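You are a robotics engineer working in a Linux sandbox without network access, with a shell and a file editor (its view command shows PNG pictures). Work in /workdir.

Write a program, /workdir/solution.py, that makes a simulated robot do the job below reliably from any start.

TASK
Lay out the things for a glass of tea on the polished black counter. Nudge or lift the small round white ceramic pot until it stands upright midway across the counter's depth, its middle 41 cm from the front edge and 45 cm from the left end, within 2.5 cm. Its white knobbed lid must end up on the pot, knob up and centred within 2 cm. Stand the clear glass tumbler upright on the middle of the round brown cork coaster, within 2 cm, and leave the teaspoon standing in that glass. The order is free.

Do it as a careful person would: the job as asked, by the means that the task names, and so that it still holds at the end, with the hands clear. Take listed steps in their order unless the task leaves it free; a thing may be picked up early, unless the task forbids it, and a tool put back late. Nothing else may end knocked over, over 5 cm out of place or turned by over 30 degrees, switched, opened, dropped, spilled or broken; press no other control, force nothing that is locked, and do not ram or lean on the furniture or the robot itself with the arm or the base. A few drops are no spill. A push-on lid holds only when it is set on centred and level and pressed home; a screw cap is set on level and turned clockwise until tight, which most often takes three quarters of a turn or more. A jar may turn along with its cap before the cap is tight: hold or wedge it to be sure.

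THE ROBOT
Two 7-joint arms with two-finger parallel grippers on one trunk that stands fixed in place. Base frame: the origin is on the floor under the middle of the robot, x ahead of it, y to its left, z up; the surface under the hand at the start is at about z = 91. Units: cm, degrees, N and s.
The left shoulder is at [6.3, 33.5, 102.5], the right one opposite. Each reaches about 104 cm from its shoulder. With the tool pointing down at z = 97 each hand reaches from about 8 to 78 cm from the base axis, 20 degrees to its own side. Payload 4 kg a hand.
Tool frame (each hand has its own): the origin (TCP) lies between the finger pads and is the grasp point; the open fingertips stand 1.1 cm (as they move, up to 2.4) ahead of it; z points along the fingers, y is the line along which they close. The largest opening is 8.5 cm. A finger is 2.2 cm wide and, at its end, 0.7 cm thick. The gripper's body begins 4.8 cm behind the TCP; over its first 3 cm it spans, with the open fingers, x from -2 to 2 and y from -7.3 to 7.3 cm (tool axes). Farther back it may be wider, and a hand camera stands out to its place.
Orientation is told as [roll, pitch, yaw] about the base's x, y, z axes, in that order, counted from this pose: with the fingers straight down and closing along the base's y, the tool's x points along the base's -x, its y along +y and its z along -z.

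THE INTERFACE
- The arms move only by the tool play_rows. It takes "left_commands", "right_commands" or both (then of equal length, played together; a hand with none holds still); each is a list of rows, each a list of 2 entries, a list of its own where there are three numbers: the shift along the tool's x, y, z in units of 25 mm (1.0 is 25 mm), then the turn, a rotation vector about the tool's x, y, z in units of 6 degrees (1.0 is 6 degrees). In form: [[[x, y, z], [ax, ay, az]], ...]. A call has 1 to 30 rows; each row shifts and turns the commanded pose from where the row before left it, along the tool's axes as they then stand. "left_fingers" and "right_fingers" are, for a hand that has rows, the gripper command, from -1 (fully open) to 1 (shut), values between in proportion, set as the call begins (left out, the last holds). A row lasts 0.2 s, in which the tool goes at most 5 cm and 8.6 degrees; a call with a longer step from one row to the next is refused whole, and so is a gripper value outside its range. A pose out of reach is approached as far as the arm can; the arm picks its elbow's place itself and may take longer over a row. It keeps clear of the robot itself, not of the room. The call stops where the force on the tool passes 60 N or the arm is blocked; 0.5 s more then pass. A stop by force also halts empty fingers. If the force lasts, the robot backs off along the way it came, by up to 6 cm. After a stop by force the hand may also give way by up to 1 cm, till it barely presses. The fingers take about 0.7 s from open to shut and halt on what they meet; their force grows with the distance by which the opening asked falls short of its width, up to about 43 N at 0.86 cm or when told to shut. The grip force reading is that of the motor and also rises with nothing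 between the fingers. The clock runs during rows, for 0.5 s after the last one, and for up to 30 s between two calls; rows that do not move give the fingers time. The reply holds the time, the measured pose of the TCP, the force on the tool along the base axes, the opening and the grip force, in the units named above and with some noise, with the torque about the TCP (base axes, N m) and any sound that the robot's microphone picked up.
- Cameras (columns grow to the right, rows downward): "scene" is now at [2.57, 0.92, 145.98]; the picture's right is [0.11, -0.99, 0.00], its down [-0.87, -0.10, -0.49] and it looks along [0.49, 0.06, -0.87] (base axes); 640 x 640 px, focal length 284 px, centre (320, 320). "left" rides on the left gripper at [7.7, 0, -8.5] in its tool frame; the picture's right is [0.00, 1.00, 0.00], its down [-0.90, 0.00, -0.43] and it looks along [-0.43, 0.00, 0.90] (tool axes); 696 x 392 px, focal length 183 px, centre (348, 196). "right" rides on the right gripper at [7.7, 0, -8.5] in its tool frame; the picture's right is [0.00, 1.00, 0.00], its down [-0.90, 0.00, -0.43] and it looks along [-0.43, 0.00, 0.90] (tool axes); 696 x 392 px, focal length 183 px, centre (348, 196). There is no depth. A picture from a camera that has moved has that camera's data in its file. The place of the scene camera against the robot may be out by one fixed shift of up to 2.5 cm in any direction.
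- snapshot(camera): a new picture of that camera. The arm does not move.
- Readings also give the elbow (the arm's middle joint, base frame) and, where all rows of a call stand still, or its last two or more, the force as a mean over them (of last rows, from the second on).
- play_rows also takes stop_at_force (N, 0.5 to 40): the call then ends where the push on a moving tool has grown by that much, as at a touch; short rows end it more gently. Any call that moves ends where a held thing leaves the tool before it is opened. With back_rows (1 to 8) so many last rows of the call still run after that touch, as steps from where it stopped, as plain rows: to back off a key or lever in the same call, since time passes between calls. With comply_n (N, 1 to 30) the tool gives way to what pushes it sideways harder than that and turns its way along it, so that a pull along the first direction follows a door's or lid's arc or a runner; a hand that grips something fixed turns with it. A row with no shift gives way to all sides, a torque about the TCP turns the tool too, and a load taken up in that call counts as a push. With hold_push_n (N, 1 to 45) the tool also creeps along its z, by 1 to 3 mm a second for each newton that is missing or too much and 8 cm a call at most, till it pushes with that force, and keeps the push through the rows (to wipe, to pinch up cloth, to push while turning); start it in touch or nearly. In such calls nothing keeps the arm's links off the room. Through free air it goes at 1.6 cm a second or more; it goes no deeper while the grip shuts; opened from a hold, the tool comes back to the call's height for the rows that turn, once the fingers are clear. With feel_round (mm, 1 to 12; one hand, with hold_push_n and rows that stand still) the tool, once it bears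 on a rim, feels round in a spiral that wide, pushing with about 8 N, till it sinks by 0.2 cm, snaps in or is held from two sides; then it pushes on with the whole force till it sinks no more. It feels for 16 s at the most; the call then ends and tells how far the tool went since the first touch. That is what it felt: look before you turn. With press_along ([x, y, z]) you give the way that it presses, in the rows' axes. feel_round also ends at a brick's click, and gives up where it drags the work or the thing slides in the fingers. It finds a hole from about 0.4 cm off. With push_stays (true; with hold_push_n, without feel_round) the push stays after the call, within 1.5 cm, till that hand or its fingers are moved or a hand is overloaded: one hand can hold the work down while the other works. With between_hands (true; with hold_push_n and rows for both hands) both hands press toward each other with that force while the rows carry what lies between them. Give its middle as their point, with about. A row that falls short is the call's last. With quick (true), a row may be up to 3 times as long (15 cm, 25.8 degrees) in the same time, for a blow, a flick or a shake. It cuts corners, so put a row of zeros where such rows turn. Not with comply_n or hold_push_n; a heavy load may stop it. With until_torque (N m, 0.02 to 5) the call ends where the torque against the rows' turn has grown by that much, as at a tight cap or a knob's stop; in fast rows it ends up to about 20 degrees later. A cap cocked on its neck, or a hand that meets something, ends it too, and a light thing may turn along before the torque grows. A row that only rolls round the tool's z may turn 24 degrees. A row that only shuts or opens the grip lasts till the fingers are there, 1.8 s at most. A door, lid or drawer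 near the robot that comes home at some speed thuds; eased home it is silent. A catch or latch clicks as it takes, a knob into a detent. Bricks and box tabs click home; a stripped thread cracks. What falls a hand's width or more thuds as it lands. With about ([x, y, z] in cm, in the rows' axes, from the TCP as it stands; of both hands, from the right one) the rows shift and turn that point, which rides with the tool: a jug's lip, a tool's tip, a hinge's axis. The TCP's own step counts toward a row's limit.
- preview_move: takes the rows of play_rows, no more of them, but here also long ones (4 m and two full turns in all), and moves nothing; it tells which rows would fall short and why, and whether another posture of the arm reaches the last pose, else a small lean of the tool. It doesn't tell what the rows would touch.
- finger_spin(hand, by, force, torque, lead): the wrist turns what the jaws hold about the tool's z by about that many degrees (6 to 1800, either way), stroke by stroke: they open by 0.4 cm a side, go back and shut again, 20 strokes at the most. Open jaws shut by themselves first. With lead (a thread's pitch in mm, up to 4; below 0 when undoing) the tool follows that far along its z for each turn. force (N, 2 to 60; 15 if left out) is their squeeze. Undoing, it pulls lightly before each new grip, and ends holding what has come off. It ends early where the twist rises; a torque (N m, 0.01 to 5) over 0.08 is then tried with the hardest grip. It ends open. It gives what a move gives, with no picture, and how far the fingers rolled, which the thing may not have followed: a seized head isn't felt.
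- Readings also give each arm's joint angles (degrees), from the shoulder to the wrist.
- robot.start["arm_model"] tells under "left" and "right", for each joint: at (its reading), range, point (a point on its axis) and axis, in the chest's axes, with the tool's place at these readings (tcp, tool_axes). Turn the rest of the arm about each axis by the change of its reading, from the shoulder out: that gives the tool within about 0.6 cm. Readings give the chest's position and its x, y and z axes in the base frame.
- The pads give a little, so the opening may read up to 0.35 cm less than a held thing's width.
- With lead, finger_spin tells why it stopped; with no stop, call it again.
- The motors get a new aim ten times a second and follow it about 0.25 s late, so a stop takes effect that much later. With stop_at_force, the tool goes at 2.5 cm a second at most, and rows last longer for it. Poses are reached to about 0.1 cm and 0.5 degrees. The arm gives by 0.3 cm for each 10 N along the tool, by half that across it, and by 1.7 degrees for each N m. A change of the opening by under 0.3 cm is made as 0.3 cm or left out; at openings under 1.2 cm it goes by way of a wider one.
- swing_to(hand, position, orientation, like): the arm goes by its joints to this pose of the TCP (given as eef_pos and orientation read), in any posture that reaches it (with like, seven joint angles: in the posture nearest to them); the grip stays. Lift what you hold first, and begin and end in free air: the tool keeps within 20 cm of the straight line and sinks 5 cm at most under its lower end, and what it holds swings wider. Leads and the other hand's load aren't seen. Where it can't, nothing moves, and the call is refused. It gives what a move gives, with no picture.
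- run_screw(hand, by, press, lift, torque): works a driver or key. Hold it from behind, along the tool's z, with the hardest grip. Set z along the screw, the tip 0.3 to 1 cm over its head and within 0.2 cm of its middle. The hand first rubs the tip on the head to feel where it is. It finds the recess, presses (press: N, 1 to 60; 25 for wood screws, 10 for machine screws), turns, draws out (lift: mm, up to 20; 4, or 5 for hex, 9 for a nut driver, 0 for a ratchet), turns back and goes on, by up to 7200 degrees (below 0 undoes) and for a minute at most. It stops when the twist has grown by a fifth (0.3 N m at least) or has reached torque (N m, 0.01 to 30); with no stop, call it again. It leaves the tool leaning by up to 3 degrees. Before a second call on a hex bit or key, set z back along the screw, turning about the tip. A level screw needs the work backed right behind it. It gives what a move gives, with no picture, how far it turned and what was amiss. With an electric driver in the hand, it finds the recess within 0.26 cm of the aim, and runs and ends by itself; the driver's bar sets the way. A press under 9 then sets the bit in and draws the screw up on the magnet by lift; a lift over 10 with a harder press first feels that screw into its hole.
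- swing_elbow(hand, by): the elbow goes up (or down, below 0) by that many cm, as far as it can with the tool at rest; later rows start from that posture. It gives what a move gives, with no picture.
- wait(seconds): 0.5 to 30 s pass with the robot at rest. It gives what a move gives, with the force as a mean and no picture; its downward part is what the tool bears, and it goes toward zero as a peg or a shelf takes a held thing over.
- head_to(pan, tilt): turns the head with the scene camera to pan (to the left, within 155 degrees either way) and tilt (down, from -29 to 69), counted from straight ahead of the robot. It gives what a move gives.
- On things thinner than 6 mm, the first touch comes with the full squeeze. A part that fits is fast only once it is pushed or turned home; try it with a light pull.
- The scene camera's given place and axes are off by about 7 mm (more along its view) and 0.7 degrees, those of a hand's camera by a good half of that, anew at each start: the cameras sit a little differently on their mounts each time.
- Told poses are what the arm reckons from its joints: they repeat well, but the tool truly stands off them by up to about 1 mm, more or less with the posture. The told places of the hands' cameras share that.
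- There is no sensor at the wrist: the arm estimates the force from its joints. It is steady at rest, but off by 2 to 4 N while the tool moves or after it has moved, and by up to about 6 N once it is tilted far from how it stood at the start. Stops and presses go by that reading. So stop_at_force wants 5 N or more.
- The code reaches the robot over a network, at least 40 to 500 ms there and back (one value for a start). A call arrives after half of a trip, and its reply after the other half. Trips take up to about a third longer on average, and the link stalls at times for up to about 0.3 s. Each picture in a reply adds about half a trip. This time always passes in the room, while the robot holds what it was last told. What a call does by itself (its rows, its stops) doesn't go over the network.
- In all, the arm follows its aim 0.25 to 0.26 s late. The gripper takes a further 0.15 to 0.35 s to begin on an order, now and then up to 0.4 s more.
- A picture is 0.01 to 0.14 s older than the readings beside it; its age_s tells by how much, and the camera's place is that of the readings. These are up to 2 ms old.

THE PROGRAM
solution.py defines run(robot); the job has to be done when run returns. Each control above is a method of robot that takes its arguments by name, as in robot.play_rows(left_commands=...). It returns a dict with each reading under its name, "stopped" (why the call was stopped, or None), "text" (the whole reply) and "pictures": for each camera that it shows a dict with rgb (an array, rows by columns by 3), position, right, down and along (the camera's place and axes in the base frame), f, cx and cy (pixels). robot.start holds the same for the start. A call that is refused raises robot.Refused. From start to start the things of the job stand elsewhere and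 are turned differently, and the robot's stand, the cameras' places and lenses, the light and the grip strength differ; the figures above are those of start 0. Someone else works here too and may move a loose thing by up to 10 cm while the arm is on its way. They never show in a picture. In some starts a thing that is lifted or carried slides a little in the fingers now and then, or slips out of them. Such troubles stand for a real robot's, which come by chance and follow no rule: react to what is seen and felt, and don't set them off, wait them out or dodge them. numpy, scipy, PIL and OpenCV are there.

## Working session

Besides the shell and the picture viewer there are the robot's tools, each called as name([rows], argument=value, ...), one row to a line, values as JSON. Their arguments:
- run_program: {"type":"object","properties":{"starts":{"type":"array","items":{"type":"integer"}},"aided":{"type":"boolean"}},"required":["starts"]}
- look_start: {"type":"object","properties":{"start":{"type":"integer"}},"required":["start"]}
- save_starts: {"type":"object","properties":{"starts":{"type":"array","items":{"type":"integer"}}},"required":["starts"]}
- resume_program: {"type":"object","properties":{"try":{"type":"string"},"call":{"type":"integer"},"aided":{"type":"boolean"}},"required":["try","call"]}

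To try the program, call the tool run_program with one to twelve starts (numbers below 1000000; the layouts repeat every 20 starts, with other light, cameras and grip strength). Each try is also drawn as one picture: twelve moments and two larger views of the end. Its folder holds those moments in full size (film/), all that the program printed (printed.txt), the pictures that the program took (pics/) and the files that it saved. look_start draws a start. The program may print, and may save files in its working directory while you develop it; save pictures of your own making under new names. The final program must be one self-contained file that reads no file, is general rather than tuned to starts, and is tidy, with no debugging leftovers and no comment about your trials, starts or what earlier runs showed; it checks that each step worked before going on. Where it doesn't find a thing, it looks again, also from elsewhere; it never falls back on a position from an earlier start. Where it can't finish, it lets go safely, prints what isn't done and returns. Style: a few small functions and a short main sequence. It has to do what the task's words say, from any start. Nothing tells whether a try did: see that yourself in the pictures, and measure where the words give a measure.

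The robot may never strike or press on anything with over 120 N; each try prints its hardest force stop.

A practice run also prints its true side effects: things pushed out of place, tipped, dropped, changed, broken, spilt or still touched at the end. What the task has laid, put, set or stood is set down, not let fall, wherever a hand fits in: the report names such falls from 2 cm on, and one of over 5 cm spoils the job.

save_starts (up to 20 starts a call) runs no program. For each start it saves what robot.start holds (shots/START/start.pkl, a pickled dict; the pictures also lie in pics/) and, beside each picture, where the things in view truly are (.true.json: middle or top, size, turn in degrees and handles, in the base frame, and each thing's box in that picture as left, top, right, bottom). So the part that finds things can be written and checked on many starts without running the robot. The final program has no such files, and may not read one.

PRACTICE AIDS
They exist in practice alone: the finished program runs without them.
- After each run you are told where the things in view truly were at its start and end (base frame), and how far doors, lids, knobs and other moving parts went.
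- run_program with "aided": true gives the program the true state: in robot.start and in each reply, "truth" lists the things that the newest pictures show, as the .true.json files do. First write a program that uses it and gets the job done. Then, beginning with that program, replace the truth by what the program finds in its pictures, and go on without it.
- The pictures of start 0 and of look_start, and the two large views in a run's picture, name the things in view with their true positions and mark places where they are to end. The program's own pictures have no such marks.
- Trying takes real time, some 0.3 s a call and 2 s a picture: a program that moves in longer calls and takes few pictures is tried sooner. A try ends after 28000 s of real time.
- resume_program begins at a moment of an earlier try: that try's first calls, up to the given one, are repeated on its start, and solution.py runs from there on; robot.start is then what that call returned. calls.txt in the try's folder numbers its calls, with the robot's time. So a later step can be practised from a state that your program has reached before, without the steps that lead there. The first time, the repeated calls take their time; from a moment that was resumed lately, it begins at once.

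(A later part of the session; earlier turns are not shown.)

run_program(starts=[150,151,152,153,154,155,156,157,158,159], aided=false)

```text
start 150: the program ran to its end; ended at 273 s after 145 calls; force stops 0; side effects: none; picture: runs/036_start150/film.png
truly, at the start (base frame, cm): sugar bowl middle [41.5, 9.5, 94.2], turned -169.0 degrees; granite counter top [72.0, -35.0, 91.0], turned -90.0 degrees; sugar bowl lid middle [48.8, 34.5, 92.8], turned 119.0 degrees; tumbler middle [44.7, -33.8, 95.6], turned 94.0 degrees; coaster middle [51.2, -3.3, 91.3], turned 74.0 degrees; teaspoon middle [55.8, 20.1, 91.8], turned 162.0 degrees; glass top [44.7, -33.8, 92.2], turned 94.0 degrees
truly, at the end (base frame, cm): sugar bowl middle [74.1, 14.2, 94.2], turned -172.0 degrees; granite counter top [72.0, -35.0, 91.0], turned -90.0 degrees; sugar bowl lid middle [74.0, 14.3, 98.6], turned 142.0 degrees; tumbler middle [51.3, -3.3, 96.2], turned 138.0 degrees; coaster middle [51.2, -3.3, 91.3], turned 74.0 degrees; teaspoon middle [51.0, -4.9, 98.7], turned 73.0 degrees; glass top [51.3, -3.3, 92.8], turned 138.0 degrees; mortar middle [69.0, 35.9, 95.5], turned -90.0 degrees
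truly, parts that move: top drawer slides from 0 (shut) to 475 (open) mm: 0 at the start, 0 to 0 on the way, 0 at the end; grinder dial turns from 0 (shut) to 144 (open) degrees: 0 at the start, 0 to 0 on the way, 0 at the end; kettle switch turns from 0 (shut) to 14 (open) degrees: 0 at the start, 0 to 0 on the way, 0 at the end; kettle lid turns from 0 (shut) to 82 (open) degrees: -0 at the start, -0 to -0 on the way, -0 at the end; second drawer slides from 0 (shut) to 475 (open) mm: 0 at the start, 0 to 0 on the way, 0 at the end; timer dial turns from 0 (shut) to 355 (open) degrees: 0 at the start, 0 to 0 on the way, 0 at the end
Looking again: the lid is not seen where it should be
All is laid out.

start 151: the program ran to its end; ended at 343 s after 161 calls; force stops 0; side effects: none; picture: runs/036_start151/film.png
truly, at the start (base frame, cm): sugar bowl middle [51.6, 16.4, 94.2], turned 83.0 degrees; granite counter top [67.0, -40.0, 91.0], turned -90.0 degrees; sugar bowl lid middle [34.9, -2.8, 92.8], turned 173.0 degrees; tumbler middle [47.5, -7.4, 95.6], turned -136.0 degrees; coaster middle [54.2, -26.2, 91.3], turned -50.0 degrees; teaspoon middle [37.6, 26.1, 91.8], turned 165.0 degrees; glass top [47.5, -7.4, 92.2], turned -136.0 degrees; mortar middle [53.1, 36.0, 95.5], turned -90.0 degrees; grinder dial middle [75.2, -16.9, 98.2], turned to 0.0 degrees (shut 0.0, open 144.0)
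truly, at the end (base frame, cm): sugar bowl middle [69.2, 9.7, 94.2], turned 99.0 degrees; granite counter top [67.0, -40.0, 91.0], turned -90.0 degrees; sugar bowl lid middle [69.3, 9.7, 98.6], turned 173.0 degrees; tumbler middle [54.1, -26.3, 96.2], turned -166.0 degrees; coaster middle [54.2, -26.2, 91.3], turned -50.0 degrees; teaspoon middle [55.4, -27.3, 98.7], turned 147.0 degrees; glass top [54.1, -26.3, 92.8], turned -166.0 degrees; mortar middle [53.1, 36.0, 95.5], turned -90.0 degrees; pestle middle [55.1, 47.5, 92.9], turned -2.0 degrees; top drawer middle [52.2, 24.0, 77.9], slid to 0.0 (shut 0.0, open 47.5); grinder dial middle [75.2, -16.9, 98.2], turned to 0.0 degrees (shut 0.0, open 144.0)
truly, parts that move: grinder dial turns from 0 (shut) to 144 (open) degrees: 0 at the start, 0 to 0 on the way, 0 at the end; kettle switch turns from 0 (shut) to 14 (open) degrees: 0 at the start, 0 to 0 on the way, 0 at the end; top drawer slides from 0 (shut) to 475 (open) mm: 0 at the start, 0 to 0 on the way, 0 at the end; kettle lid turns from 0 (shut) to 82 (open) degrees: -0 at the start, -0 to -0 on the way, -0 at the end; second drawer slides from 0 (shut) to 475 (open) mm: 0 at the start, 0 to 0 on the way, 0 at the end; timer dial turns from 0 (shut) to 355 (open) degrees: 0 at the start, 0 to 0 on the way, 0 at the end
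Looking again: the pot is not seen where it should be
All is laid out.

start 152: the program ran to its end; ended at 576 s after 279 calls; force stops 0; side effects: none; picture: runs/036_start152/film.png
truly, at the start (base frame, cm): sugar bowl middle [56.5, 1.1, 94.2], turned -90.0 degrees; granite counter top [77.0, -40.0, 91.0], turned -90.0 degrees; sugar bowl lid middle [59.2, 17.5, 92.8], turned 152.0 degrees; tumbler middle [53.2, -23.6, 95.6], turned 15.0 degrees; coaster middle [69.1, -13.4, 91.3], turned -44.0 degrees; teaspoon middle [41.6, 43.6, 91.8], turned -90.0 degrees; glass top [53.2, -23.6, 92.2], turned 15.0 degrees; mortar middle [64.0, 36.0, 95.5], turned -90.0 degrees
truly, at the end (base frame, cm): sugar bowl middle [79.4, 9.4, 94.2], turned -76.0 degrees; granite counter top [77.0, -40.0, 91.0], turned -90.0 degrees; sugar bowl lid middle [79.4, 9.3, 98.6], turned -164.0 degrees; tumbler middle [68.9, -13.6, 96.2], turned 44.0 degrees; coaster middle [69.1, -13.4, 91.3], turned -44.0 degrees; teaspoon middle [70.3, -12.8, 98.7], turned -158.0 degrees; glass top [68.9, -13.6, 92.8], turned 44.0 degrees; mortar middle [64.0, 36.0, 95.5], turned -90.0 degrees; pestle middle [66.0, 47.5, 92.9], turned -2.0 degrees
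truly, parts that move: top drawer slides from 0 (shut) to 475 (open) mm: 0 at the start, 0 to 0 on the way, 0 at the end; grinder dial turns from 0 (shut) to 144 (open) degrees: 0 at the start, 0 to 0 on the way, 0 at the end; kettle lid turns from 0 (shut) to 82 (open) degrees: -0 at the start, -0 to -0 on the way, -0 at the end; kettle switch turns from 0 (shut) to 14 (open) degrees: 0 at the start, 0 to 0 on the way, 0 at the end; second drawer slides from 0 (shut) to 475 (open) mm: 0 at the start, 0 to 0 on the way, 0 at the end; timer dial turns from 0 (shut) to 355 (open) degrees: 0 at the start, 0 to 0 on the way, 0 at the end
Looking again: the glass is not seen where it should be
Looking again: stopped in row 4 (right hand): the held thing left the tool; the commanded pose is now the measured one
Looking again: stopped in row 9 (left hand): the held thing left the tool; the commanded pose is now the measured one
Looking again: stopped in row 9 (right hand): the held thing left the tool; the commanded pose is now the measured one
All is laid out.

start 153: the program ran to its end; ended at 293 s after 150 calls; force stops 0; side effects: none; picture: runs/036_start153/film.png
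truly, at the start (base frame, cm): sugar bowl middle [66.4, -10.6, 94.2], turned 179.0 degrees; granite counter top [67.0, -40.0, 91.0], turned -90.0 degrees; sugar bowl lid middle [39.2, 0.9, 92.8], turned -177.0 degrees; tumbler middle [49.4, -39.4, 95.6], turned -96.0 degrees; coaster middle [39.0, -20.4, 91.3], turned -166.0 degrees; teaspoon middle [40.3, 20.3, 91.8], turned -80.0 degrees; glass top [49.4, -39.4, 92.2], turned -96.0 degrees; mortar middle [64.0, 23.2, 95.5], turned -90.0 degrees; top drawer middle [52.2, 24.0, 77.9], slid to 0.0 (shut 0.0, open 47.5)
truly, at the end (base frame, cm): sugar bowl middle [69.3, 9.6, 94.2], turned -119.0 degrees; granite counter top [67.0, -40.0, 91.0], turned -90.0 degrees; sugar bowl lid middle [69.3, 9.6, 98.6], turned -102.0 degrees; tumbler middle [38.7, -20.4, 96.2], turned -51.0 degrees; coaster middle [39.0, -20.4, 91.3], turned -166.0 degrees; teaspoon middle [38.2, -22.0, 98.7], turned 70.0 degrees; glass top [38.7, -20.4, 92.8], turned -51.0 degrees; mortar middle [64.0, 23.2, 95.5], turned -90.0 degrees; pestle middle [66.0, 34.7, 92.9], turned -2.0 degrees; top drawer middle [52.2, 24.0, 77.9], slid to 0.0 (shut 0.0, open 47.5)
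truly, parts that move: top drawer slides from 0 (shut) to 475 (open) mm: 0 at the start, 0 to 0 on the way, 0 at the end; grinder dial turns from 0 (shut) to 144 (open) degrees: 0 at the start, 0 to 0 on the way, 0 at the end; kettle switch turns from 0 (shut) to 14 (open) degrees: 0 at the start, 0 to 0 on the way, 0 at the end; kettle lid turns from 0 (shut) to 82 (open) degrees: -0 at the start, -0 to -0 on the way, -0 at the end; timer dial turns from 0 (shut) to 355 (open) degrees: 0 at the start, 0 to 0 on the way, 0 at the end; second drawer slides from 0 (shut) to 475 (open) mm: 0 at the start, 0 to 0 on the way, 0 at the end
Looking again: the pot is not seen where it should be
All is laid out.

start 154: the program ran to its end; ended at 284 s after 139 calls; force stops 0; side effects: none; picture: runs/036_start154/film.png
truly, at the start (base frame, cm): sugar bowl middle [56.7, -11.6, 94.2], turned 28.0 degrees; granite counter top [72.0, -35.0, 91.0], turned -90.0 degrees; sugar bowl lid middle [37.6, 26.8, 92.8], turned 125.0 degrees; tumbler middle [36.9, -5.4, 95.6], turned -46.0 degrees; coaster middle [77.4, -33.1, 91.3], turned -11.0 degrees; teaspoon middle [51.8, 37.6, 91.8], turned 107.0 degrees; glass top [36.9, -5.4, 92.2], turned -46.0 degrees; mortar middle [69.0, 30.8, 95.5], turned -90.0 degrees; top drawer middle [57.2, 29.0, 77.9], slid to 0.0 (shut 0.0, open 47.5); grinder dial middle [80.2, -11.9, 98.2], turned to 0.0 degrees (shut 0.0, open 144.0); pestle middle [71.0, 42.3, 92.9], turned -2.0 degrees
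truly, at the end (base frame, cm): sugar bowl middle [74.3, 14.6, 94.2], turned 42.0 degrees; granite counter top [72.0, -35.0, 91.0], turned -90.0 degrees; sugar bowl lid middle [74.2, 14.6, 98.6], turned 154.0 degrees; tumbler middle [77.4, -33.0, 96.2], turned -76.0 degrees; coaster middle [77.4, -33.1, 91.3], turned -11.0 degrees; teaspoon middle [78.6, -31.9, 98.7], turned -134.0 degrees; glass top [77.4, -33.0, 92.8], turned -76.0 degrees; mortar middle [69.0, 30.8, 95.5], turned -90.0 degrees; pestle middle [71.0, 42.3, 92.9], turned -2.0 degrees; top drawer middle [57.2, 29.0, 77.9], slid to 0.0 (shut 0.0, open 47.5)
truly, parts that move: top drawer slides from 0 (shut) to 475 (open) mm: 0 at the start, 0 to 0 on the way, 0 at the end; grinder dial turns from 0 (shut) to 144 (open) degrees: 0 at the start, 0 to 0 on the way, 0 at the end; kettle switch turns from 0 (shut) to 14 (open) degrees: 0 at the start, 0 to 0 on the way, 0 at the end; kettle lid turns from 0 (shut) to 82 (open) degrees: -0 at the start, -0 to -0 on the way, -0 at the end; timer dial turns from 0 (shut) to 355 (open) degrees: 0 at the start, 0 to 0 on the way, 0 at the end; second drawer slides from 0 (shut) to 475 (open) mm: 0 at the start, 0 to 0 on the way, 0 at the end; third drawer slides from 0 (shut) to 475 (open) mm: 0 at the start, 0 to 0 on the way, 0 at the end
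All is laid out.

start 155: the program ran to its end; ended at 205 s after 119 calls; force stops 0; side effects: none; picture: runs/036_start155/film.png
truly, at the start (base frame, cm): sugar bowl middle [69.0, -4.9, 94.2], turned -90.0 degrees; granite counter top [72.0, -40.0, 91.0], turned -90.0 degrees; sugar bowl lid middle [50.1, 10.0, 92.8], turned -86.0 degrees; tumbler middle [51.9, -42.1, 95.6], turned 167.0 degrees; coaster middle [44.3, -27.7, 91.3], turned 86.0 degrees; teaspoon middle [63.5, 12.2, 91.8], turned 62.0 degrees; glass top [51.9, -42.1, 92.2], turned 167.0 degrees; mortar middle [69.0, 28.7, 95.5], turned -90.0 degrees
truly, at the end (base frame, cm): sugar bowl middle [74.2, 9.4, 94.2], turned -90.0 degrees; granite counter top [72.0, -40.0, 91.0], turned -90.0 degrees; sugar bowl lid middle [74.3, 9.4, 98.6], turned -101.0 degrees; tumbler middle [44.2, -27.6, 96.2], turned 166.0 degrees; coaster middle [44.3, -27.7, 91.3], turned 86.0 degrees; teaspoon middle [44.2, -29.2, 98.7], turned 86.0 degrees; glass top [44.2, -27.6, 92.8], turned 166.0 degrees; mortar middle [69.0, 28.7, 95.5], turned -90.0 degrees; pestle middle [71.0, 40.2, 92.9], turned -2.0 degrees; top drawer middle [57.2, 24.0, 77.9], slid to 0.0 (shut 0.0, open 47.5)
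truly, parts that move: top drawer slides from 0 (shut) to 475 (open) mm: 0 at the start, 0 to 0 on the way, 0 at the end; grinder dial turns from 0 (shut) to 144 (open) degrees: 0 at the start, 0 to 0 on the way, 0 at the end; kettle lid turns from 0 (shut) to 82 (open) degrees: -0 at the start, -0 to -0 on the way, -0 at the end; kettle switch turns from 0 (shut) to 14 (open) degrees: 0 at the start, 0 to 0 on the way, 0 at the end; timer dial turns from 0 (shut) to 355 (open) degrees: 0 at the start, 0 to 0 on the way, 0 at the end; second drawer slides from 0 (shut) to 475 (open) mm: 0 at the start, 0 to 0 on the way, 0 at the end
All is laid out.

start 156: the program ran to its end; ended at 319 s after 173 calls; force stops 0; side effects: none; picture: runs/036_start156/film.png
truly, at the start (base frame, cm): sugar bowl middle [51.0, -5.3, 94.2], turned -40.0 degrees; granite counter top [72.0, -35.0, 91.0], turned -90.0 degrees; sugar bowl lid middle [64.6, 2.6, 92.8], turned 90.0 degrees; tumbler middle [50.3, -32.7, 95.6], turned -131.0 degrees; coaster middle [65.5, -28.8, 91.3], turned 147.0 degrees; teaspoon middle [38.1, 26.1, 91.8], turned -77.0 degrees; glass top [50.3, -32.7, 92.2], turned -131.0 degrees
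truly, at the end (base frame, cm): sugar bowl middle [74.3, 14.6, 94.2], turned 10.0 degrees; sugar bowl lid middle [74.3, 14.6, 98.6], turned 120.0 degrees; tumbler middle [65.7, -28.8, 96.2], turned -144.0 degrees; coaster middle [65.5, -28.8, 91.3], turned 147.0 degrees; teaspoon middle [67.1, -27.9, 98.7], turned -139.0 degrees; glass top [65.7, -28.8, 92.8], turned -144.0 degrees; mortar middle [69.0, 32.2, 95.5], turned -90.0 degrees; top drawer middle [57.2, 29.0, 77.9], slid to 0.0 (shut 0.0, open 47.5); pestle middle [71.0, 43.7, 92.9], turned -2.0 degrees
truly, parts that move: top drawer slides from 0 (shut) to 475 (open) mm: 0 at the start, 0 to 0 on the way, 0 at the end; grinder dial turns from 0 (shut) to 144 (open) degrees: 0 at the start, 0 to 0 on the way, 0 at the end; kettle switch turns from 0 (shut) to 14 (open) degrees: 0 at the start, 0 to 0 on the way, 0 at the end; kettle lid turns from 0 (shut) to 82 (open) degrees: -0 at the start, -0 to -0 on the way, -0 at the end; second drawer slides from 0 (shut) to 475 (open) mm: 0 at the start, 0 to 0 on the way, 0 at the end; timer dial turns from 0 (shut) to 355 (open) degrees: 0 at the start, 0 to 0 on the way, 0 at the end; left counter cupboard door turns from 0 (shut) to 108 (open) degrees: 0 at the start, 0 to 0 on the way, 0 at the end
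Looking again: stopped in row 11 (left hand): the held thing left the tool; the commanded pose is now the measured one
All is laid out.

start 157: the program ran to its end; ended at 284 s after 155 calls; force stops 0; side effects: none; picture: runs/036_start157/film.png
truly, at the start (base frame, cm): sugar bowl middle [57.4, 14.3, 94.2], turned 143.0 degrees; granite counter top [67.0, -40.0, 91.0], turned -90.0 degrees; sugar bowl lid middle [39.2, -2.7, 92.8], turned 73.0 degrees; tumbler middle [41.0, -33.1, 95.6], turned 97.0 degrees; coaster middle [61.3, -29.3, 91.3], turned -5.0 degrees; teaspoon middle [32.6, 25.1, 91.8], turned -103.0 degrees; glass top [41.0, -33.1, 92.2], turned 97.0 degrees
truly, at the end (base frame, cm): sugar bowl middle [68.8, 9.0, 94.2], turned 160.0 degrees; granite counter top [67.0, -40.0, 91.0], turned -90.0 degrees; sugar bowl lid middle [68.7, 9.0, 98.6], turned 93.0 degrees; tumbler middle [61.3, -29.4, 96.2], turned 83.0 degrees; coaster middle [61.3, -29.3, 91.3], turned -5.0 degrees; teaspoon middle [62.5, -30.6, 98.7], turned 134.0 degrees; glass top [61.3, -29.4, 92.8], turned 83.0 degrees; mortar middle [69.3, 36.0, 95.5], turned -90.0 degrees; top drawer middle [52.2, 24.0, 77.9], slid to 0.0 (shut 0.0, open 47.5)
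truly, parts that move: top drawer slides from 0 (shut) to 475 (open) mm: 0 at the start, 0 to 0 on the way, 0 at the end; grinder dial turns from 0 (shut) to 144 (open) degrees: 0 at the start, 0 to 0 on the way, 0 at the end; kettle switch turns from 0 (shut) to 14 (open) degrees: 0 at the start, 0 to 0 on the way, 0 at the end; kettle lid turns from 0 (shut) to 82 (open) degrees: -0 at the start, -0 to -0 on the way, -0 at the end; second drawer slides from 0 (shut) to 475 (open) mm: 0 at the start, 0 to 0 on the way, 0 at the end; timer dial turns from 0 (shut) to 355 (open) degrees: 0 at the start, 0 to 0 on the way, 0 at the end
Looking again: stopped in row 4 (left hand): the held thing left the tool; the commanded pose is now the measured one
All is laid out.

start 158: the program ran to its end; ended at 316 s after 173 calls; force stops 0; side effects: none; picture: runs/036_start158/film.png
truly, at the start (base frame, cm): sugar bowl middle [61.7, 13.3, 94.2], turned -156.0 degrees; granite counter top [67.0, -40.0, 91.0], turned -90.0 degrees; sugar bowl lid middle [42.7, -4.6, 92.8], turned 103.0 degrees; tumbler middle [40.0, -29.0, 95.6], turned -147.0 degrees; coaster middle [56.9, -32.7, 91.3], turned 124.0 degrees; teaspoon middle [40.7, 36.4, 91.8], turned 5.0 degrees; glass top [40.0, -29.0, 92.2], turned -147.0 degrees; mortar middle [56.2, 36.0, 95.5], turned -90.0 degrees; top drawer middle [52.2, 24.0, 77.9], slid to 0.0 (shut 0.0, open 47.5)
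truly, at the end (base frame, cm): sugar bowl middle [69.3, 9.6, 94.2], turned -156.0 degrees; sugar bowl lid middle [69.2, 9.5, 98.6], turned 128.0 degrees; tumbler middle [58.2, -33.3, 96.2], turned 171.0 degrees; coaster middle [57.1, -33.1, 91.3], turned 123.0 degrees; teaspoon middle [59.1, -34.7, 98.7], turned 122.0 degrees; glass top [58.2, -33.3, 92.8], turned 171.0 degrees; mortar middle [56.2, 36.0, 95.5], turned -90.0 degrees; pestle middle [58.2, 47.5, 92.9], turned -2.0 degrees; top drawer middle [52.2, 24.0, 77.9], slid to 0.0 (shut 0.0, open 47.5)
truly, parts that move: top drawer slides from 0 (shut) to 475 (open) mm: 0 at the start, 0 to 0 on the way, 0 at the end; grinder dial turns from 0 (shut) to 144 (open) degrees: 0 at the start, 0 to 0 on the way, 0 at the end; kettle switch turns from 0 (shut) to 14 (open) degrees: 0 at the start, 0 to 0 on the way, 0 at the end; kettle lid turns from 0 (shut) to 82 (open) degrees: -0 at the start, -0 to -0 on the way, -0 at the end; timer dial turns from 0 (shut) to 355 (open) degrees: 0 at the start, 0 to 0 on the way, 0 at the end; second drawer slides from 0 (shut) to 475 (open) mm: 0 at the start, 0 to 0 on the way, 0 at the end
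Looking again: stopped in row 11 (right hand): the held thing left the tool; the commanded pose is now the measured one
All is laid out.

start 159: the program ran to its end; ended at 224 s after 118 calls; force stops 0; side effects: none; picture: runs/036_start159/film.png
truly, at the start (base frame, cm): sugar bowl middle [58.8, 16.6, 94.2], turned 73.0 degrees; granite counter top [67.0, -40.0, 91.0], turned -90.0 degrees; sugar bowl lid middle [41.2, 18.5, 92.8], turned 175.0 degrees; tumbler middle [42.2, -36.1, 95.6], turned -110.0 degrees; coaster middle [60.8, -30.8, 91.3], turned 90.0 degrees; teaspoon middle [37.1, 39.2, 91.8], turned 70.0 degrees; glass top [42.2, -36.1, 92.2], turned -110.0 degrees; mortar middle [55.9, 36.0, 95.5], turned -90.0 degrees; top drawer middle [52.2, 24.0, 77.9], slid to 0.0 (shut 0.0, open 47.5); pestle middle [57.9, 47.5, 92.9], turned -2.0 degrees
truly, at the end (base frame, cm): sugar bowl middle [69.2, 9.5, 94.2], turned 93.0 degrees; granite counter top [67.0, -40.0, 91.0], turned -90.0 degrees; sugar bowl lid middle [69.1, 9.4, 98.6], turned -174.0 degrees; tumbler middle [60.8, -30.8, 96.2], turned -109.0 degrees; coaster middle [60.8, -30.8, 91.3], turned 89.0 degrees; teaspoon middle [62.0, -32.0, 98.7], turned 136.0 degrees; glass top [60.8, -30.8, 92.8], turned -109.0 degrees; mortar middle [55.9, 36.0, 95.5], turned -90.0 degrees; pestle middle [57.9, 47.5, 92.9], turned -2.0 degrees; top drawer middle [52.2, 24.0, 77.9], slid to 0.0 (shut 0.0, open 47.5)
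truly, parts that move: top drawer slides from 0 (shut) to 475 (open) mm: 0 at the start, 0 to 0 on the way, 0 at the end; grinder dial turns from 0 (shut) to 144 (open) degrees: 0 at the start, 0 to 0 on the way, 0 at the end; kettle switch turns from 0 (shut) to 14 (open) degrees: 0 at the start, 0 to 0 on the way, 0 at the end; kettle lid turns from 0 (shut) to 82 (open) degrees: -0 at the start, -0 to -0 on the way, -0 at the end; second drawer slides from 0 (shut) to 475 (open) mm: 0 at the start, 0 to 0 on the way, 0 at the end; timer dial turns from 0 (shut) to 355 (open) degrees: 0 at the start, 0 to 0 on the way, 0 at the end
All is laid out.
```

```bash
cd /workdir; ls runs/036_start150 runs/036_start150/film; cat dev/sheet.py | head -30; python3 - <<'E'
import numpy as np
# start: counter, pot, lid, glass, coaster, spoon (from the run's report)
d={150:((72,-35),(74.1,14.2),(74.0,14.3),(51.3,-3.3),(51.2,-3.3),(51.0,-4.9)),
151:((67,-40),(69.2,9.7),(69.3,9.7),(54.1,-26.3),(54.2,-26.2),(55.4,-27.3)),
152:((77,-40),(79.4,9.4),(79.4,9.3),(68.9,-13.6),(69.1,-13.4),(70.3,-12.8)),
153:((67,-40),(69.3,9.6),(69.3,9.6),(38.7,-20.4),(39.0,-20.4),(38.2,-22.0)),
154:((72,-35),(74.3,14.6),(74.2,14.6),(77.4,-33.0),(77.4,-33.1),(78.6,-31.9)),
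155:((72,-40),(74.2,9.4),(74.3,9.4),(44.2,-27.6),(44.3,-27.7),(44.2,-29.2)),
156:((72,-35),(74.3,14.6),(74.3,14.6),(65.7,-28.8),(65.5,-28.8),(67.1,-27.9)),
157:((67,-40),(68.8,9.0),(68.7,9.0),(61.3,-29.4),(61.3,-29.3),(62.5,-30.6)),
158:((67,-40),(69.3,9.6),(69.2,9.5),(58.2,-33.3),(57.1,-33.1),(59.1,-34.7)),
159:((67,-40),(69.2,9.5),(69.1,9.4),(60.8,-30.8),(60.8,-30.8),(62.0,-32.0))}
for k,v in d.items():
    c,p,l,g,co,s=map(np.array,v); n=np.linalg.norm
    print(k,"pot %.2f lid %.2f glass %.2f spoon %.2f"%(n(p-c-(2,50)),n(l-p),n(g-co),n(s-g)))
E
for s in 152 156 157 158; do echo == $s; cat runs/036_start$s/printed.txt; grep -n -i "left the tool\|thud" runs/036_start$s/calls.txt | head; done
```

```text
runs/036_start150:
calls.txt
film
film.png
pics
printed.txt
solution.py

runs/036_start150/film:
00_0s.png
01_19s.png
02_46s.png
03_64s.png
04_83s.png
05_97s.png
06_119s.png
07_133s.png
08_178s.png
09_212s.png
10_237s.png
11_273s.png
"""sheet.py run:i run:i ...  (run like 010_start40)"""
import pickle,sys,numpy as np,cv2
ims=[];C={}
for a in sys.argv[1:]:
    r,i=a.split(':'); i=int(i)
    L=C.setdefault(r,None) or pickle.load(open(f'/workdir/runs/{r}/log.pkl','rb')); C[r]=L
    im=L[i]['pic']['rgb'][:,:,::-1].copy()
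    if im.shape[0]!=392: im=cv2.resize(im,(696,392))
    cv2.putText(im,f"{a} {L[i]['tag']}",(5,385),0,.6,(0,0,255),2); ims.append(im)
if len(ims)%2: ims.append(ims[0]*0)
cv2.imwrite('/workdir/pics/sheet.png',np.vstack([np.hstack(ims[i:i+2]) for i in range(0,len(ims),2)]))
150 pot 0.81 lid 0.14 glass 0.10 spoon 1.63
151 pot 0.36 lid 0.10 glass 0.14 spoon 1.64
152 pot 0.72 lid 0.10 glass 0.28 spoon 1.61
153 pot 0.50 lid 0.00 glass 0.30 spoon 1.68
154 pot 0.50 lid 0.10 glass 0.10 spoon 1.63
155 pot 0.63 lid 0.10 glass 0.14 spoon 1.60
156 pot 0.50 lid 0.00 glass 0.20 spoon 1.66
157 pot 1.02 lid 0.10 glass 0.10 spoon 1.70
158 pot 0.50 lid 0.14 glass 1.12 spoon 1.66
159 pot 0.54 lid 0.14 glass 0.00 spoon 1.70
== 152
Looking again: the glass is not seen where it should be
Looking again: stopped in row 4 (right hand): the held thing left the tool; the commanded pose is now the measured one
Looking again: stopped in row 9 (left hand): the held thing left the tool; the commanded pose is now the measured one
Looking again: stopped in row 9 (right hand): the held thing left the tool; the commanded pose is now the measured one
All is laid out.
== 156
Looking again: stopped in row 11 (left hand): the held thing left the tool; the commanded pose is now the measured one
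All is laid out.
== 157
Looking again: stopped in row 4 (left hand): the held thing left the tool; the commanded pose is now the measured one
All is laid out.
== 158
Looking again: stopped in row 11 (right hand): the held thing left the tool; the commanded pose is now the measured one
All is laid out.
```

View /workdir/runs/036_start158/film.png

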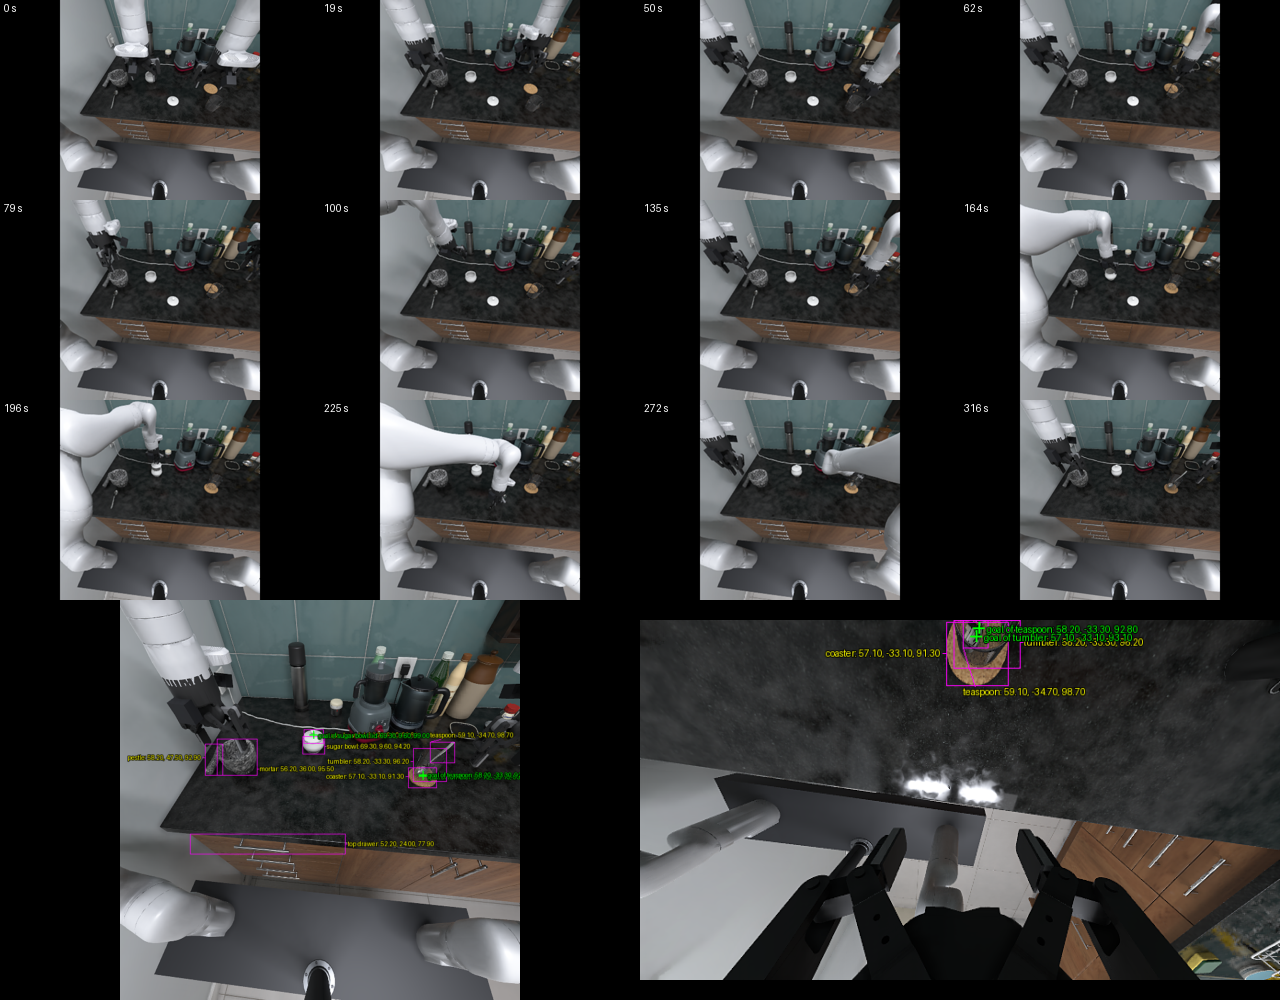

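```bash
cd /workdir; python3 - <<'E'
import glob,cv2,numpy as np
ims=[]
for s in range(150,160):
    f=sorted(glob.glob(f'runs/036_start{s}/film/*.png'))[-1]
    im=cv2.imread(f); h,w=im.shape[:2]
    im=cv2.resize(im[int(.08*h):int(.62*h),int(.2*w):int(.98*w)],(560,388),interpolation=cv2.INTER_CUBIC)
    cv2.putText(im,str(s),(5,380),0,.8,(0,255,255),2); ims.append(im)
ims+=[ims[0]*0]*2
cv2.imwrite('pics/ends036.png',np.vstack([np.hstack(ims[i:i+3]) for i in range(0,12,3)]))
E
cmp solution.py runs/036_start150/solution.py && cmp solution.py runs/035_start140/solution.py && echo identical
cat runs/035_start14?/printed.txt runs/036_start15?/printed.txt | sed 's/row [0-9]* ([a-z]* hand)//' | sort | uniq -c
grep -l "left the tool" runs/035_start14?/printed.txt runs/036_start15?/printed.txt
```

```text
identical
     20 All is laid out.
     13 Looking again: stopped in : the held thing left the tool; the commanded pose is now the measured one
      2 Looking again: the glass is not seen where it should be
      1 Looking again: the lid is not seen where it should be
      4 Looking again: the pot is not seen where it should be
      1 Looking again: the right hand did not get where it was sent
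runs/035_start143/printed.txt
runs/035_start147/printed.txt
runs/035_start149/printed.txt
runs/036_start152/printed.txt
runs/036_start156/printed.txt
runs/036_start157/printed.txt
runs/036_start158/printed.txt
```

View /workdir/pics/ends036.png

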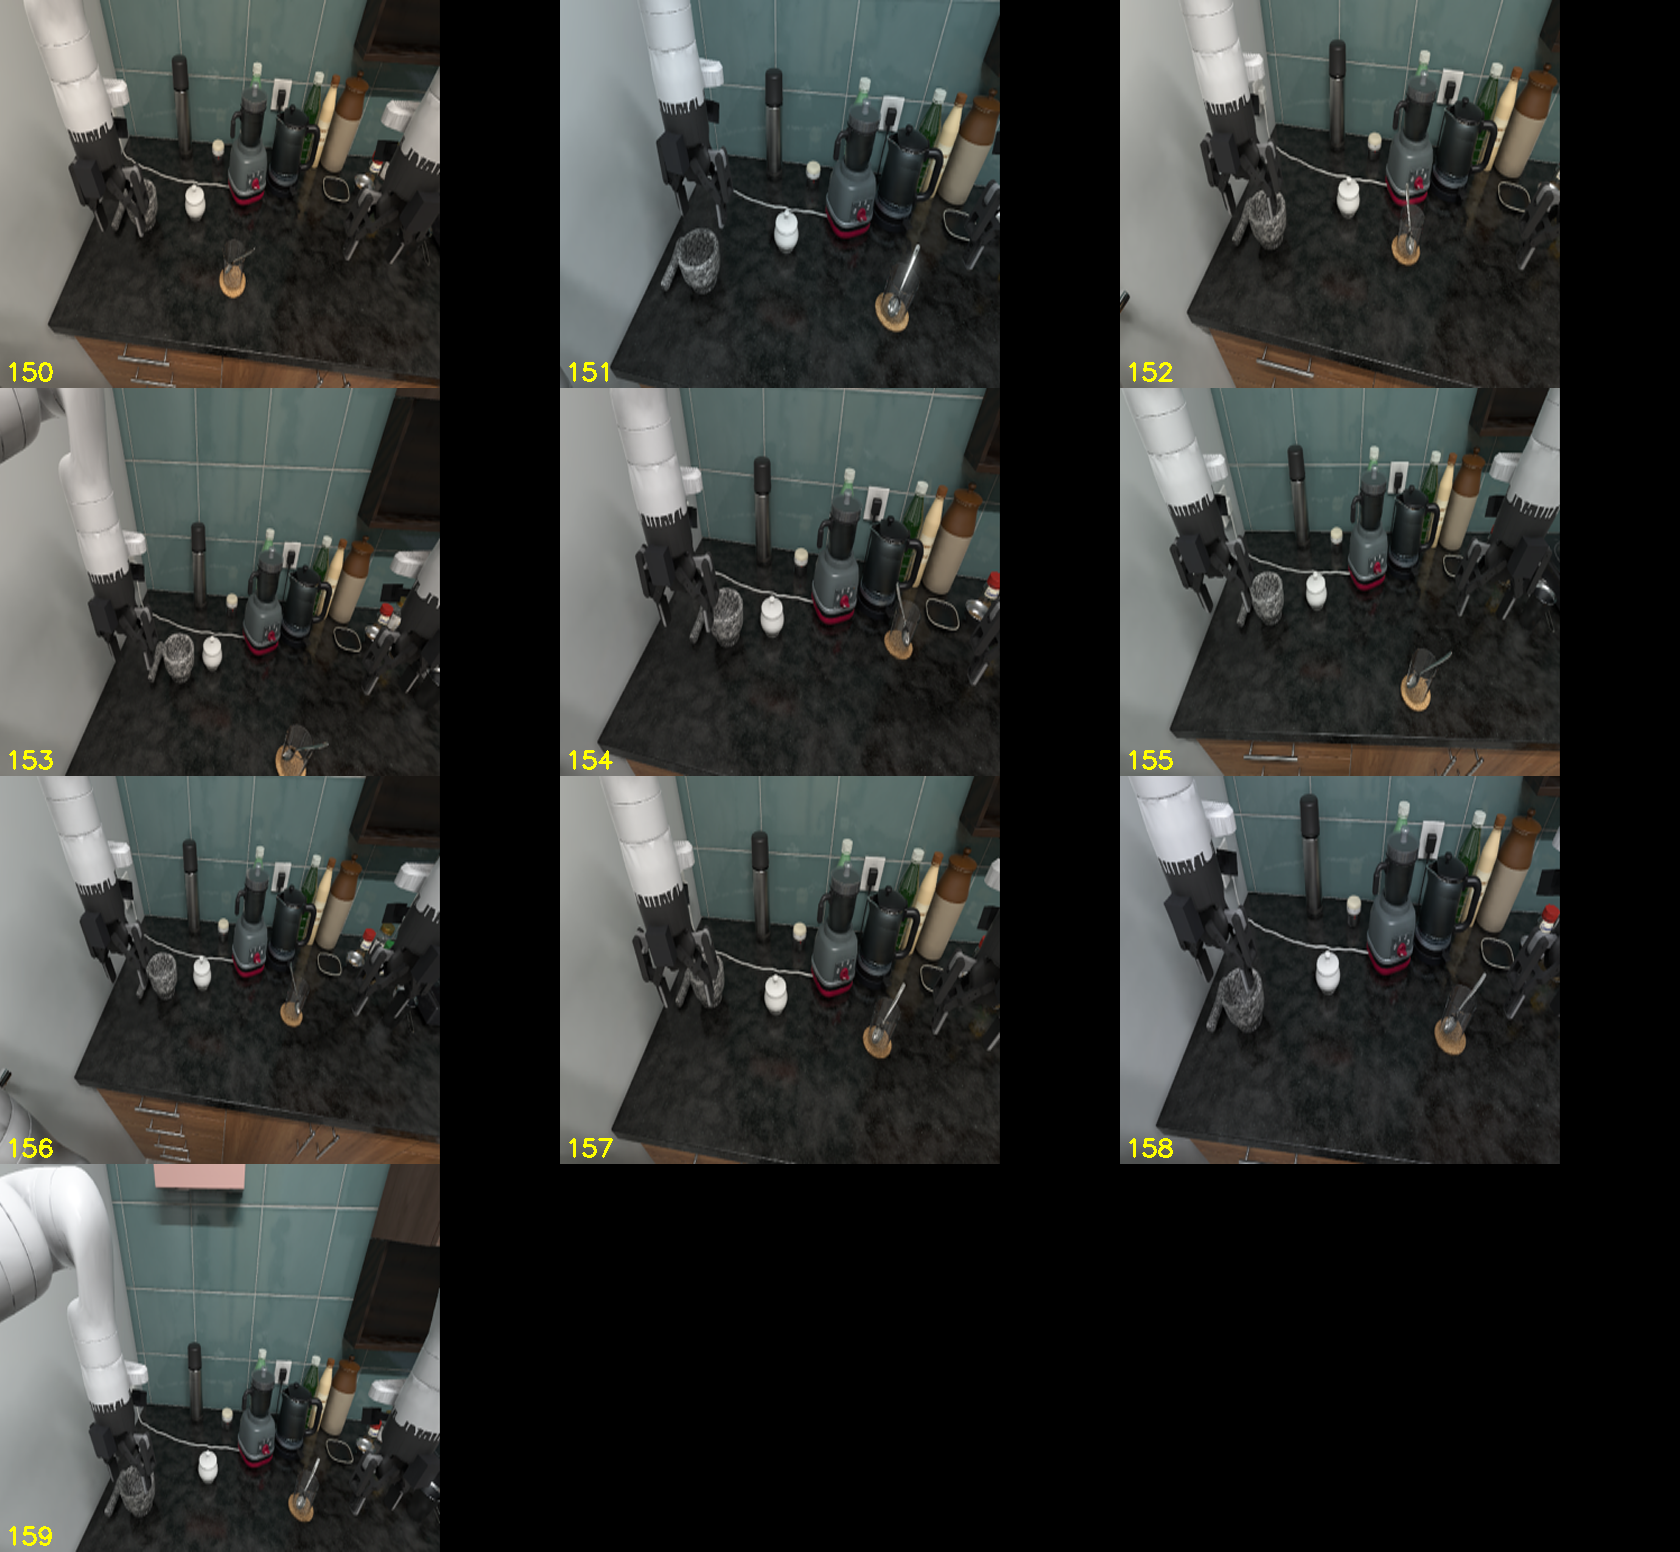

